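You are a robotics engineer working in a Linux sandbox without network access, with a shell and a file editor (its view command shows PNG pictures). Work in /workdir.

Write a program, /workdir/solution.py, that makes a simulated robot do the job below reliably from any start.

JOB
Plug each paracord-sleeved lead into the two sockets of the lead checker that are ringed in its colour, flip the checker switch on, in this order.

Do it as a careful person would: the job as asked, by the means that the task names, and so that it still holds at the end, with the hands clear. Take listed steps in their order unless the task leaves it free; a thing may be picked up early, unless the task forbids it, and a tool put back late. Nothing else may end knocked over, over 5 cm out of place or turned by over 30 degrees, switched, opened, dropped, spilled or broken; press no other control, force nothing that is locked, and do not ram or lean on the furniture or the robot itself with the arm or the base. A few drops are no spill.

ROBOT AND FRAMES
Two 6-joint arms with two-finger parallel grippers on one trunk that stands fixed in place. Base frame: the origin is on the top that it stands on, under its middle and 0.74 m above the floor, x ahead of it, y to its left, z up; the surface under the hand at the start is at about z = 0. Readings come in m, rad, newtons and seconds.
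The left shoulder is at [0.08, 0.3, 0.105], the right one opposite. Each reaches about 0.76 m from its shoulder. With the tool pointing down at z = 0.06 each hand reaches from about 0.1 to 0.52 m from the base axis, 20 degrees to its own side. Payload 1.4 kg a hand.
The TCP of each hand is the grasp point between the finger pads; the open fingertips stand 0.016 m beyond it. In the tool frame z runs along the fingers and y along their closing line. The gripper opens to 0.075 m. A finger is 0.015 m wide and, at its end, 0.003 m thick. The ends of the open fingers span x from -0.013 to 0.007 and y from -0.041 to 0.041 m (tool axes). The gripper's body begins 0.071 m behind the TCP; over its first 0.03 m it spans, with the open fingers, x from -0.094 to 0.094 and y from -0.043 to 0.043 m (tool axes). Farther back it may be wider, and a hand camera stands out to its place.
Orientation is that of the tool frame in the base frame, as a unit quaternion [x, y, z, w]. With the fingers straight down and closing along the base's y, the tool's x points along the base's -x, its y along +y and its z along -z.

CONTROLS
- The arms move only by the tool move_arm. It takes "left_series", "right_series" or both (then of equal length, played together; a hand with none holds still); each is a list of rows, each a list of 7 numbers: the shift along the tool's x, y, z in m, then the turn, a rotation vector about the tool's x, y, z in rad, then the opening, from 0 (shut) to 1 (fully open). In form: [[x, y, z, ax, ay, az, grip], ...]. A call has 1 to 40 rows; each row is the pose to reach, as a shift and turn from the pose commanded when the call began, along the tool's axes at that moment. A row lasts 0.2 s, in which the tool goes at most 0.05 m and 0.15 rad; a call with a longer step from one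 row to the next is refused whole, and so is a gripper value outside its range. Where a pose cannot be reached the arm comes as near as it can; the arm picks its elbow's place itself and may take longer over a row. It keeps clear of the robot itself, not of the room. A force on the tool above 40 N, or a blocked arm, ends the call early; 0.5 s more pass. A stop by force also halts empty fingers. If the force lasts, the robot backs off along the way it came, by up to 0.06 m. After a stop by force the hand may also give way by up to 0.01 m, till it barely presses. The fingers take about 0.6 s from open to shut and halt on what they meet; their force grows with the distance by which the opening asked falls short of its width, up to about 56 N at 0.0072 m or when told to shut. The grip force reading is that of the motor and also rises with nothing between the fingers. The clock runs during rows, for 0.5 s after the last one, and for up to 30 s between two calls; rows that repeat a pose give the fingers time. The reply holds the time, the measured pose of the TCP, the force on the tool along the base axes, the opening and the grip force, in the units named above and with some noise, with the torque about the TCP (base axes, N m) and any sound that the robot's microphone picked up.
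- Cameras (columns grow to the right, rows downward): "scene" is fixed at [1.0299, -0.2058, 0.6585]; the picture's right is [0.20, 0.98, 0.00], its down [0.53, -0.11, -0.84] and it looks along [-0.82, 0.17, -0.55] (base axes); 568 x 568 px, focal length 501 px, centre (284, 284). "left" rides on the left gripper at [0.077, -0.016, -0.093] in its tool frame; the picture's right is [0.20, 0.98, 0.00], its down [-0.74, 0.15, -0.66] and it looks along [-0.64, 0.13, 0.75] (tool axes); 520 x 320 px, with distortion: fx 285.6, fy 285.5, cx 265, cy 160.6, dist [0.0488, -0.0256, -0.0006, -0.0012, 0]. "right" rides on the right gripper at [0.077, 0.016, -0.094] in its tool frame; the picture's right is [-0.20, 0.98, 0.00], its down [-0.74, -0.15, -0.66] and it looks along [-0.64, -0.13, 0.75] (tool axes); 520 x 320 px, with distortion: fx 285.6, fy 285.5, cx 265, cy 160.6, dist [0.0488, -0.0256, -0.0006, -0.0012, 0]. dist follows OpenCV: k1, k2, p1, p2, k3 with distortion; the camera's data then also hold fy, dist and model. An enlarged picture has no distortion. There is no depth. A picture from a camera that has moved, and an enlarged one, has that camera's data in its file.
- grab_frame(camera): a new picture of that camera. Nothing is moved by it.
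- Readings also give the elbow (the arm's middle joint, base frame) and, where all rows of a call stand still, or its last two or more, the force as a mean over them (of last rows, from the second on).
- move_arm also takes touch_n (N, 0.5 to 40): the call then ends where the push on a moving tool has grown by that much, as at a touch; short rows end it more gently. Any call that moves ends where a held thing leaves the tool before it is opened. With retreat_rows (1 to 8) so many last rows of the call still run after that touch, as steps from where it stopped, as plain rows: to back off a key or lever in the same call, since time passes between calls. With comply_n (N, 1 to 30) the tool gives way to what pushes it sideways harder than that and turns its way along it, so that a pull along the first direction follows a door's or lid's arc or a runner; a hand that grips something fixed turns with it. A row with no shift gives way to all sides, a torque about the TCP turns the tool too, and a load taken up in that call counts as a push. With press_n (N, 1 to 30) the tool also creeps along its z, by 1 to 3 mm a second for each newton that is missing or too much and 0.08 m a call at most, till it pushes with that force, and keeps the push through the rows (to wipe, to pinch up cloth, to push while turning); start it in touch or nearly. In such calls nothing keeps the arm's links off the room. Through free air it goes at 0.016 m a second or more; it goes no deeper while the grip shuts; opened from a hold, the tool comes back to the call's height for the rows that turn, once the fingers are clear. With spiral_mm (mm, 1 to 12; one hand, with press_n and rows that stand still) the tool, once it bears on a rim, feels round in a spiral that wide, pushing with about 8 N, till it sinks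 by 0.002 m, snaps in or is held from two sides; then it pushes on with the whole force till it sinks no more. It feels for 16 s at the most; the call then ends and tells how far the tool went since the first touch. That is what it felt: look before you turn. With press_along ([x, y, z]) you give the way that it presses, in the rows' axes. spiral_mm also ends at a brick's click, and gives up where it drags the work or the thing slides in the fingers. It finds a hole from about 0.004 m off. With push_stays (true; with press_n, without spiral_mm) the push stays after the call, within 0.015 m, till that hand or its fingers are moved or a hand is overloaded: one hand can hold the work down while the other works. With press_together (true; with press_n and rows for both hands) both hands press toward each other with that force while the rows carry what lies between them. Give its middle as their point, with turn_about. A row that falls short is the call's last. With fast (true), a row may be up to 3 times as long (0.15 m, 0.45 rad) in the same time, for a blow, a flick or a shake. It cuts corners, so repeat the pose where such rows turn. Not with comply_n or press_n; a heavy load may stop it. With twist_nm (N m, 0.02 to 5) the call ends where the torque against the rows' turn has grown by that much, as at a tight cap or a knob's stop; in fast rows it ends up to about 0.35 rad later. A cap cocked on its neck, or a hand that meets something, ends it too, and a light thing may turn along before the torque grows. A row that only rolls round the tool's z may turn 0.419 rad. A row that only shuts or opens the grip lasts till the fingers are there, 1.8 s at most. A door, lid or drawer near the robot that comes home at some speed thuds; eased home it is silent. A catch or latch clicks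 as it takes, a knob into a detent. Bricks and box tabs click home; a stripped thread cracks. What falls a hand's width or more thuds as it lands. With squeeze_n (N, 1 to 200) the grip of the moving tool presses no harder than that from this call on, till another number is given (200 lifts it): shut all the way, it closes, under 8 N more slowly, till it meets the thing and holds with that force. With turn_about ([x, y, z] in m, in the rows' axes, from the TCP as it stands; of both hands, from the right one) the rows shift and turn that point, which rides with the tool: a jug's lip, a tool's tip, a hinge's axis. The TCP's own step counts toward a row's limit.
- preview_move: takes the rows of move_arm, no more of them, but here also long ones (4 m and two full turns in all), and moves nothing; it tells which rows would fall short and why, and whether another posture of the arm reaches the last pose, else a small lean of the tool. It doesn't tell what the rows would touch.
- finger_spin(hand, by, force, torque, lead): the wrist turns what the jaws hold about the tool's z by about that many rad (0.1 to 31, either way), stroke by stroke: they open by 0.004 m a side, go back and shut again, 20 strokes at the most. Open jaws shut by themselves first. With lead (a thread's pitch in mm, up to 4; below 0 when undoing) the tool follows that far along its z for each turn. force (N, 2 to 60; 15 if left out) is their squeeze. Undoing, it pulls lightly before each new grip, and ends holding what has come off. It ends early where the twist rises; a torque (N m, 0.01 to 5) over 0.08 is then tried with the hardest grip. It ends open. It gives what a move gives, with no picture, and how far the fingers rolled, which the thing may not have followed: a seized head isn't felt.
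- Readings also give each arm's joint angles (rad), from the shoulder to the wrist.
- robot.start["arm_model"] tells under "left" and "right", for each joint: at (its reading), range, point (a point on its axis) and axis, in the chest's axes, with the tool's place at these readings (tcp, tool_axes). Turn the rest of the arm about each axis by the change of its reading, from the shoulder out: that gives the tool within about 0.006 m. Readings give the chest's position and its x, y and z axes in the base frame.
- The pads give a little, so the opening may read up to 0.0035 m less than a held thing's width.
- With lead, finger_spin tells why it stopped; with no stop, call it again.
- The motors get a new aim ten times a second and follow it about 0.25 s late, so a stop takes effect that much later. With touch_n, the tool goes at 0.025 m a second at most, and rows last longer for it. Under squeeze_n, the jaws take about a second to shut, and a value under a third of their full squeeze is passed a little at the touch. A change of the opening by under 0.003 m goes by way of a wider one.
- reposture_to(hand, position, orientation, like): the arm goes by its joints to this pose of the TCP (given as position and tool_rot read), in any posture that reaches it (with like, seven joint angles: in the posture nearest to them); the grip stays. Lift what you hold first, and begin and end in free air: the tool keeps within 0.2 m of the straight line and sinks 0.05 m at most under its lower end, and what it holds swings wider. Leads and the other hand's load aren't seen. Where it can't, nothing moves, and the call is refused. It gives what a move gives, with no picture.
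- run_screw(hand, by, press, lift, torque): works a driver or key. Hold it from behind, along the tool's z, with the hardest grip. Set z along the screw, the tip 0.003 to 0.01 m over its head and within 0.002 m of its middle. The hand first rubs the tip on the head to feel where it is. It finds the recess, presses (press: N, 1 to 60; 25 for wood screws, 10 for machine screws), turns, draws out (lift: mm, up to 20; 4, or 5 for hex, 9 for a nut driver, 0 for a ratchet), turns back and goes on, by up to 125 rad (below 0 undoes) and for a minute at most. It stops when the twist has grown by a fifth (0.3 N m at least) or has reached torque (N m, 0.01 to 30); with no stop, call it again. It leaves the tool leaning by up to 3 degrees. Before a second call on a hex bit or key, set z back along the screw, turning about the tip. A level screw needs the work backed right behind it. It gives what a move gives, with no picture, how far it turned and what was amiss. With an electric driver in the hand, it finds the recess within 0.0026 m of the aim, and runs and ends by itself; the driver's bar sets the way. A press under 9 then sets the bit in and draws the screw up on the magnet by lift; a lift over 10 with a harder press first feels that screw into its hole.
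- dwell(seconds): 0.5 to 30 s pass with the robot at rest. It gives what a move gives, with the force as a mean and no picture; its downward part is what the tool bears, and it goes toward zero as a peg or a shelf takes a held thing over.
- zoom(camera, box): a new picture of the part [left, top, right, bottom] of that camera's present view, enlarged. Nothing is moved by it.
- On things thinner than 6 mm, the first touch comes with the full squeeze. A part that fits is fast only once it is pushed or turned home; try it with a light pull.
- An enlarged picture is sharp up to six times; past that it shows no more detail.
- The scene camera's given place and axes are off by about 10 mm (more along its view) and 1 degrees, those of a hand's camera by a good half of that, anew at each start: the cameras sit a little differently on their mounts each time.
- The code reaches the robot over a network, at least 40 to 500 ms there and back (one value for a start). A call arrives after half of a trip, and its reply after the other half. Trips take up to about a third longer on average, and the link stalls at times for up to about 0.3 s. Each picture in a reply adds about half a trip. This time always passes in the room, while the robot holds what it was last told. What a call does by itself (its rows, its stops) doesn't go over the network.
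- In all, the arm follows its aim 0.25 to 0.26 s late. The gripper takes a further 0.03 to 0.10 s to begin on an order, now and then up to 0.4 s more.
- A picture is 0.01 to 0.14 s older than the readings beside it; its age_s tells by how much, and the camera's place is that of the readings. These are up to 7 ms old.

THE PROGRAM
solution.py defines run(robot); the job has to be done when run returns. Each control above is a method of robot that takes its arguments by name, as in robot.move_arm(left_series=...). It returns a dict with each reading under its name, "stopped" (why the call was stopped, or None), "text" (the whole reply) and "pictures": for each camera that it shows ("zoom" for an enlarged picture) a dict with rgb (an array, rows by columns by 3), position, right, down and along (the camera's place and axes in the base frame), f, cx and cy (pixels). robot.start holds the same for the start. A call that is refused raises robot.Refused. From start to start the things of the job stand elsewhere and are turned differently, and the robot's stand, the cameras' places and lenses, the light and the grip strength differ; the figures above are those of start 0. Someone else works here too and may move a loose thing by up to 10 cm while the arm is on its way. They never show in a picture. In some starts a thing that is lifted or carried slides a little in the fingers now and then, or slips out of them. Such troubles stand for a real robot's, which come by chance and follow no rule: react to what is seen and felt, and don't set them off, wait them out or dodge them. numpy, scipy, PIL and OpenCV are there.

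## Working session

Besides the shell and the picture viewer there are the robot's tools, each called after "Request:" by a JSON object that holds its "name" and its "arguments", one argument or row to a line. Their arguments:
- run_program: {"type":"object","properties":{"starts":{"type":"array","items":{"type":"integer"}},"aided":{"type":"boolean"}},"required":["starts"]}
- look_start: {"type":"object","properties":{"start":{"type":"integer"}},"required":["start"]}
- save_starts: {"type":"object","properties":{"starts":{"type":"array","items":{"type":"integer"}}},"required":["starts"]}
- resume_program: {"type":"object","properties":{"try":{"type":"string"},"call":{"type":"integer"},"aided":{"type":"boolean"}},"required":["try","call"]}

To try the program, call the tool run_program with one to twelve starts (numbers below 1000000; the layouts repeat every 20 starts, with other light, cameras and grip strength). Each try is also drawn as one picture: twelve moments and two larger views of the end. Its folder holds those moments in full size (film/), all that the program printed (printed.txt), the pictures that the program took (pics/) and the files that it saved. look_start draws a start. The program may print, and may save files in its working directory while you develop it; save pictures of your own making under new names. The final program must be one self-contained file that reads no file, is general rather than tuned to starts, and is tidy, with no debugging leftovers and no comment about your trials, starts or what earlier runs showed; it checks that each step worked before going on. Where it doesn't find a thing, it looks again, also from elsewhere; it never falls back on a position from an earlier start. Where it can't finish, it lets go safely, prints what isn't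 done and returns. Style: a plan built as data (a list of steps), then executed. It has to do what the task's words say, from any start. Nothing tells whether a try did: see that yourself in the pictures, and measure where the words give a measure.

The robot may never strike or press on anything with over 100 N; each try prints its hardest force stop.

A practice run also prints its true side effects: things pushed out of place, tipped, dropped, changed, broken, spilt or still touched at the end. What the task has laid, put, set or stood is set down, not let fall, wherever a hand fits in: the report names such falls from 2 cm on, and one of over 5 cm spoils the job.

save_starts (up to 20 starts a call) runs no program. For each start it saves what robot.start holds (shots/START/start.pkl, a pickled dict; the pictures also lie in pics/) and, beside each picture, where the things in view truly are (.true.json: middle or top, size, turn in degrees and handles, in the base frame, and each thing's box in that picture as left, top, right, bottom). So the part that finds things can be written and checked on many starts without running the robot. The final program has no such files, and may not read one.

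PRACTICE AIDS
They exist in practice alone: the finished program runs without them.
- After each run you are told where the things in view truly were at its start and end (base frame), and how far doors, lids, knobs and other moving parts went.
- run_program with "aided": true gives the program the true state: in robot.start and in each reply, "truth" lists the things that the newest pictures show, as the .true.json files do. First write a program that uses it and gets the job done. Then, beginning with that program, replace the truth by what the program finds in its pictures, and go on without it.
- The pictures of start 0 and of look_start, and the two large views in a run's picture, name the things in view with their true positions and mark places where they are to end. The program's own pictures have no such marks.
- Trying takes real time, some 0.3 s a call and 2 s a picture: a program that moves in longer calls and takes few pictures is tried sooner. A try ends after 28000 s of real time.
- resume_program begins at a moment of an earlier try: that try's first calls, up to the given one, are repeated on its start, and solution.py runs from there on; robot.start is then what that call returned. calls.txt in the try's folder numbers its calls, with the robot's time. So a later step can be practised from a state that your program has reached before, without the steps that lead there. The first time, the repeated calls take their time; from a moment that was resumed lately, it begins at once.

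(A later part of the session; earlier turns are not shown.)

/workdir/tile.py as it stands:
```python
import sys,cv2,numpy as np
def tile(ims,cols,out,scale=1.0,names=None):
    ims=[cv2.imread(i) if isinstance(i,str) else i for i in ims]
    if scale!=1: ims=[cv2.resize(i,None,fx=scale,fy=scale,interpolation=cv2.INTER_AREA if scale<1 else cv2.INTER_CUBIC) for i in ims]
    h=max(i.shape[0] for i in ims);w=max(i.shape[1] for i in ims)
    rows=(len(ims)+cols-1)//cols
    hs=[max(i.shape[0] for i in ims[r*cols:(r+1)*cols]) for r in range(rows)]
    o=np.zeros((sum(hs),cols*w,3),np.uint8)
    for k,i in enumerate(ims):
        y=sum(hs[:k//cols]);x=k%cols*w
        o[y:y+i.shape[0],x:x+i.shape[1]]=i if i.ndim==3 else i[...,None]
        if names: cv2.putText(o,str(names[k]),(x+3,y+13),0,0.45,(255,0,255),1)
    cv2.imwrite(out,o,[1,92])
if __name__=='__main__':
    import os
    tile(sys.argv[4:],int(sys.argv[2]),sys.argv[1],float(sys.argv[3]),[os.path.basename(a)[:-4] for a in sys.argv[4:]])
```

Request:
{"name": "run_program", "arguments": {
  "starts": [13]
}}

```text
start 13: the program ran to its end; ended at 88 s after 62 calls; force stops 0; side effects: none; picture: runs/004_start13/film.png
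truly, at the start (base frame, m): yellow lead middle [0.435, 0.117, 0.003]; yellow plug middle [0.304, 0.114, 0.008], turned 81.0 degrees; yellow plug middle [0.311, 0.158, 0.008], turned 81.0 degrees; teal lead middle [0.504, 0.348, 0.003]; teal plug middle [0.394, 0.293, 0.006], turned 107.0 degrees; teal plug middle [0.381, 0.335, 0.006], turned 107.0 degrees; red lead middle [0.333, -0.415, 0.003]; red plug middle [0.203, -0.398, 0.008], turned 73.0 degrees; red plug middle [0.216, -0.356, 0.008], turned 73.0 degrees; purple lead middle [0.373, -0.063, 0.003]; purple plug middle [0.443, -0.174, 0.008], turned -158.0 degrees; purple plug middle [0.403, -0.19, 0.008], turned -157.0 degrees; green lead middle [0.41, -0.245, 0.003]; green plug middle [0.319, -0.328, 0.006], turned 122.0 degrees; green plug middle [0.295, -0.291, 0.006], turned 122.0 degrees; checker switch middle [0.225, -0.013, 0.079], slid to 0.0 (shut 0.0, open 0.018)
truly, at the end (base frame, m): yellow lead middle [0.435, 0.117, 0.003]; yellow plug middle [0.304, 0.114, 0.008], turned 81.0 degrees; yellow plug middle [0.311, 0.158, 0.008], turned 81.0 degrees; teal lead middle [0.504, 0.348, 0.003]; teal plug middle [0.394, 0.293, 0.006], turned 107.0 degrees; teal plug middle [0.381, 0.335, 0.006], turned 107.0 degrees; red lead middle [0.333, -0.415, 0.003]; red plug middle [0.203, -0.398, 0.008], turned 73.0 degrees; red plug middle [0.216, -0.356, 0.008], turned 73.0 degrees; purple lead middle [0.373, -0.063, 0.003]; purple plug middle [0.443, -0.174, 0.008], turned -158.0 degrees; purple plug middle [0.403, -0.19, 0.008], turned -157.0 degrees; green lead middle [0.41, -0.245, 0.003]; green plug middle [0.319, -0.328, 0.006], turned 122.0 degrees; green plug middle [0.295, -0.291, 0.006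], turned 122.0 degrees; checker switch middle [0.225, -0.013, 0.079], slid to 0.0 (shut 0.0, open 0.018)
truly, parts that move: checker switch slides from 0 (shut) to 18 (open) mm: 0 at the start, 0 to 0 on the way, 0 at the end
```

```bash
cd /workdir; sed 's/None \[\]//; s/right err//' runs/004_start13/log.txt | tail -n +6; python3 tile.py v/a.jpg 4 0.85 runs/004_start13/pics/*zoom.png
```

```text
[0. 1. 0.] 0  [-0.6 -0.1  1.1] [0.11 0.   0.11] [-0.1, -0.4, 0.9] 
[0. 1. 0.] 0  [-0.7 -0.1  1.1] [0.11 0.   0.11] [0.0, 0.3, 0.8] 
[0. 1. 0.] 0.5  [-0.7 -0.6  1. ] [0.11 0.   0.11] [0.2, 0.0, 0.8] 
[0. 1. 0.] 1  [-0.5 -0.5  0.4] [0.11 0.   0.11] [-0.7, -0.8, 0.2] 
[0. 1. 0.] 1.5  [-0.5 -1.   0.4] [0.11 0.   0.11] [-0.1, 0.0, -0.2] 
[0. 1. 0.] 2  [-0.5 -1.4  0. ] [0.11 0.   0.11] [-1.3, -2.1, 0.3] 
[0. 1. 0.] 2.5  [-0.4 -0.9 -0.3] [0.11 0.   0.11] [-0.4, -1.7, -0.1] 
[0. 1. 0.] 3  [-1.  -0.5  0. ] [0.11 0.   0.11] [-0.4, -0.9, 0.2] 
[0. 1. 0.] 2.5  [-1.  0.  0.] [0.11 0.   0.11] [-1.0, -1.0, -0.9] 
[0. 1. 0.] 2  [-0.3 -0.2 -0.1] [0.11 0.   0.  ] [0.9, -0.4, 0.1] 
[0. 1. 0.] 1.5  [-0.3  0.3 -0.1] [0.11 0.   0.  ] [-0.4, 0.4, -0.3] 
[0. 1. 0.] 1  [-0.1  0.4  0.1] [ 0.11  0.   -0.11] [-0.4, -0.5, 1.3] 
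[0. 1. 0.] 0.5  [-0.3  0.5 -0.5] [ 0.    0.11 -0.23] [0.0, -0.3, 1.5] 
[0. 1. 0.] 0  [-0.3  0.9 -0.5] [ 0.    0.11 -0.23] [1.0, 0.2, -0.3] 
[0. 0. 1.] 0  [-0.4  0.9 -0.5] [ 0.    0.11 -0.23] [0.1, 0.6, -0.1] 
[0. 0. 1.] 0  [-0.4  0.9 -0.5] [ 0.    0.11 -0.23] [0.7, -0.3, -0.4] 
[0. 0. 1.] 0.5  [-0.9 -0.3 -1.6] [-0.11  0.23 -0.23] [1.1, 1.3, 0.1] 
[0. 0. 1.] 1  [-0.3  0.2 -1.2] [ 0.    0.11 -0.23] [1.0, 0.0, -0.7] 
[0. 0. 1.] 1.5  [-0.3  0.2 -1.7] [ 0.    0.11 -0.23] [0.5, -0.2, -0.6] 
[0. 0. 1.] 2  [-0.6  0.4 -1.8] [ 0.    0.11 -0.23] [0.7, 0.2, 0.0] 
[0. 0. 1.] 2.5  [ 0.   0.3 -1.7] [ 0.    0.   -0.34] [-0.1, 0.4, 0.3] 
[0. 0. 1.] 3  [ 0.3  0.5 -1.1] [ 0.11  0.   -0.23] [-0.9, 0.5, -1.2] 
[0. 0. 1.] 2.5  [ 0.4  0.5 -0.5] [ 0.11  0.   -0.23] [-0.5, 0.3, -0.1] 
[0. 0. 1.] 2  [-0.6  0.3 -1.2] [ 0.    0.11 -0.23] [0.3, 1.5, 0.5] 
[0. 0. 1.] 1.5  [-0.3  0.  -0.8] [ 0.    0.11 -0.34] [0.2, 0.1, 0.5] 
[0. 0. 1.] 1  [-0.8  0.1 -0.6] [ 0.    0.11 -0.23] [1.3, 0.2, -0.2] 
[0. 0. 1.] 0.5  [-0.8  0.  -0.1] [ 0.    0.11 -0.23] [0.6, 0.7, 0.0] 
[0. 0. 1.] 0  [-0.5  0.2 -0.4] [ 0.    0.11 -0.23] [0.0, -0.1, -0.3] 
long
 [-0.6  0.1 -0.5] [ 0.    0.11 -0.23] [1.1, 0.4, 0.5] 
 [-0.1 -0.7 -1.2] [-0.11  0.23  0.11] [0.9, -0.1, 0.0] 
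 [-0.3  0.8  0.1] [ 0.23 -0.23 -0.46] [-0.9, -0.9, -0.4] 
dither  [ 0.4 -0.2 -0.3] [ 0.   -0.    0.11] [0.1, 1.9, 0.3] 
 [-0.1 -1.  -1.2] [-0.23  0.23  0.46] [1.2, 0.3, -0.1] 
 [0.6 0.2 0.3] [ 0.11 -0.23  0.  ] [-2.0, -0.5, -0.6] 
dither  [ 0.2 -0.1 -0.5] [ 0.   -0.11 -0.11] [-0.2, -0.8, 0.0] 
 [-0.1  0.4 -0.1] [ 0.11 -0.46 -0.46] [-1.1, 0.2, -1.0] 
 [-0.1 -0.7 -1. ] [-0.23  0.11  0.11] [2.0, 0.3, 0.3] 
dither  [ 0.1  0.1 -0.5] [ 0.11 -0.   -0.11] [-0.3, 0.3, 0.2] 
0.03  [-0.1  0.4  0.7] [ 0.11 -0.11  0.  ] [0.0, -0.4, 0.2] 
0.025  [ 0.1 -0.3  0.9] [ 0.11  0.   -0.11] [-0.2, 0.5, -0.1] 
0.022  [-0.6  0.   1. ] [0. 0. 0.] [-0.8, -0.1, 0.4] 
0.02  [-0.5 -0.3  0.3] [ 0.    0.   -0.11] [0.2, 0.2, 0.4] 
0.018  [-0.3  0.5  0.6] [0.11 0.   0.  ] [-0.2, 0.6, 0.5] 
0.016  [-0.5  0.6  1.4] [0.11 0.   0.  ] [1.0, 0.5, 2.6] 
0.014  [-0.5  0.5  2.9] [ 0.23  0.11 -0.11] [1.3, -0.8, 5.2] 
0.012  [-1.1  1.   4.2] [ 0.46  0.23 -0.11] [1.9, -1.5, 9.9] 
0.01  [-1.2  0.9  5.7] [ 0.57  0.34 -0.11] [1.7, -1.3, 10.3] 
0.008  [-1.3  0.8  7.3] [ 0.57  0.34 -0.23] [3.1, -0.4, 16.2] 
0.006  [-1.4  0.7  9. ] [ 0.57  0.34 -0.23] [3.5, 3.0, 21.1] 
0.03  [-0.6  0.  -1.8] [ 0.23  0.34 -0.23] [1.0, 1.0, 0.1] 
```

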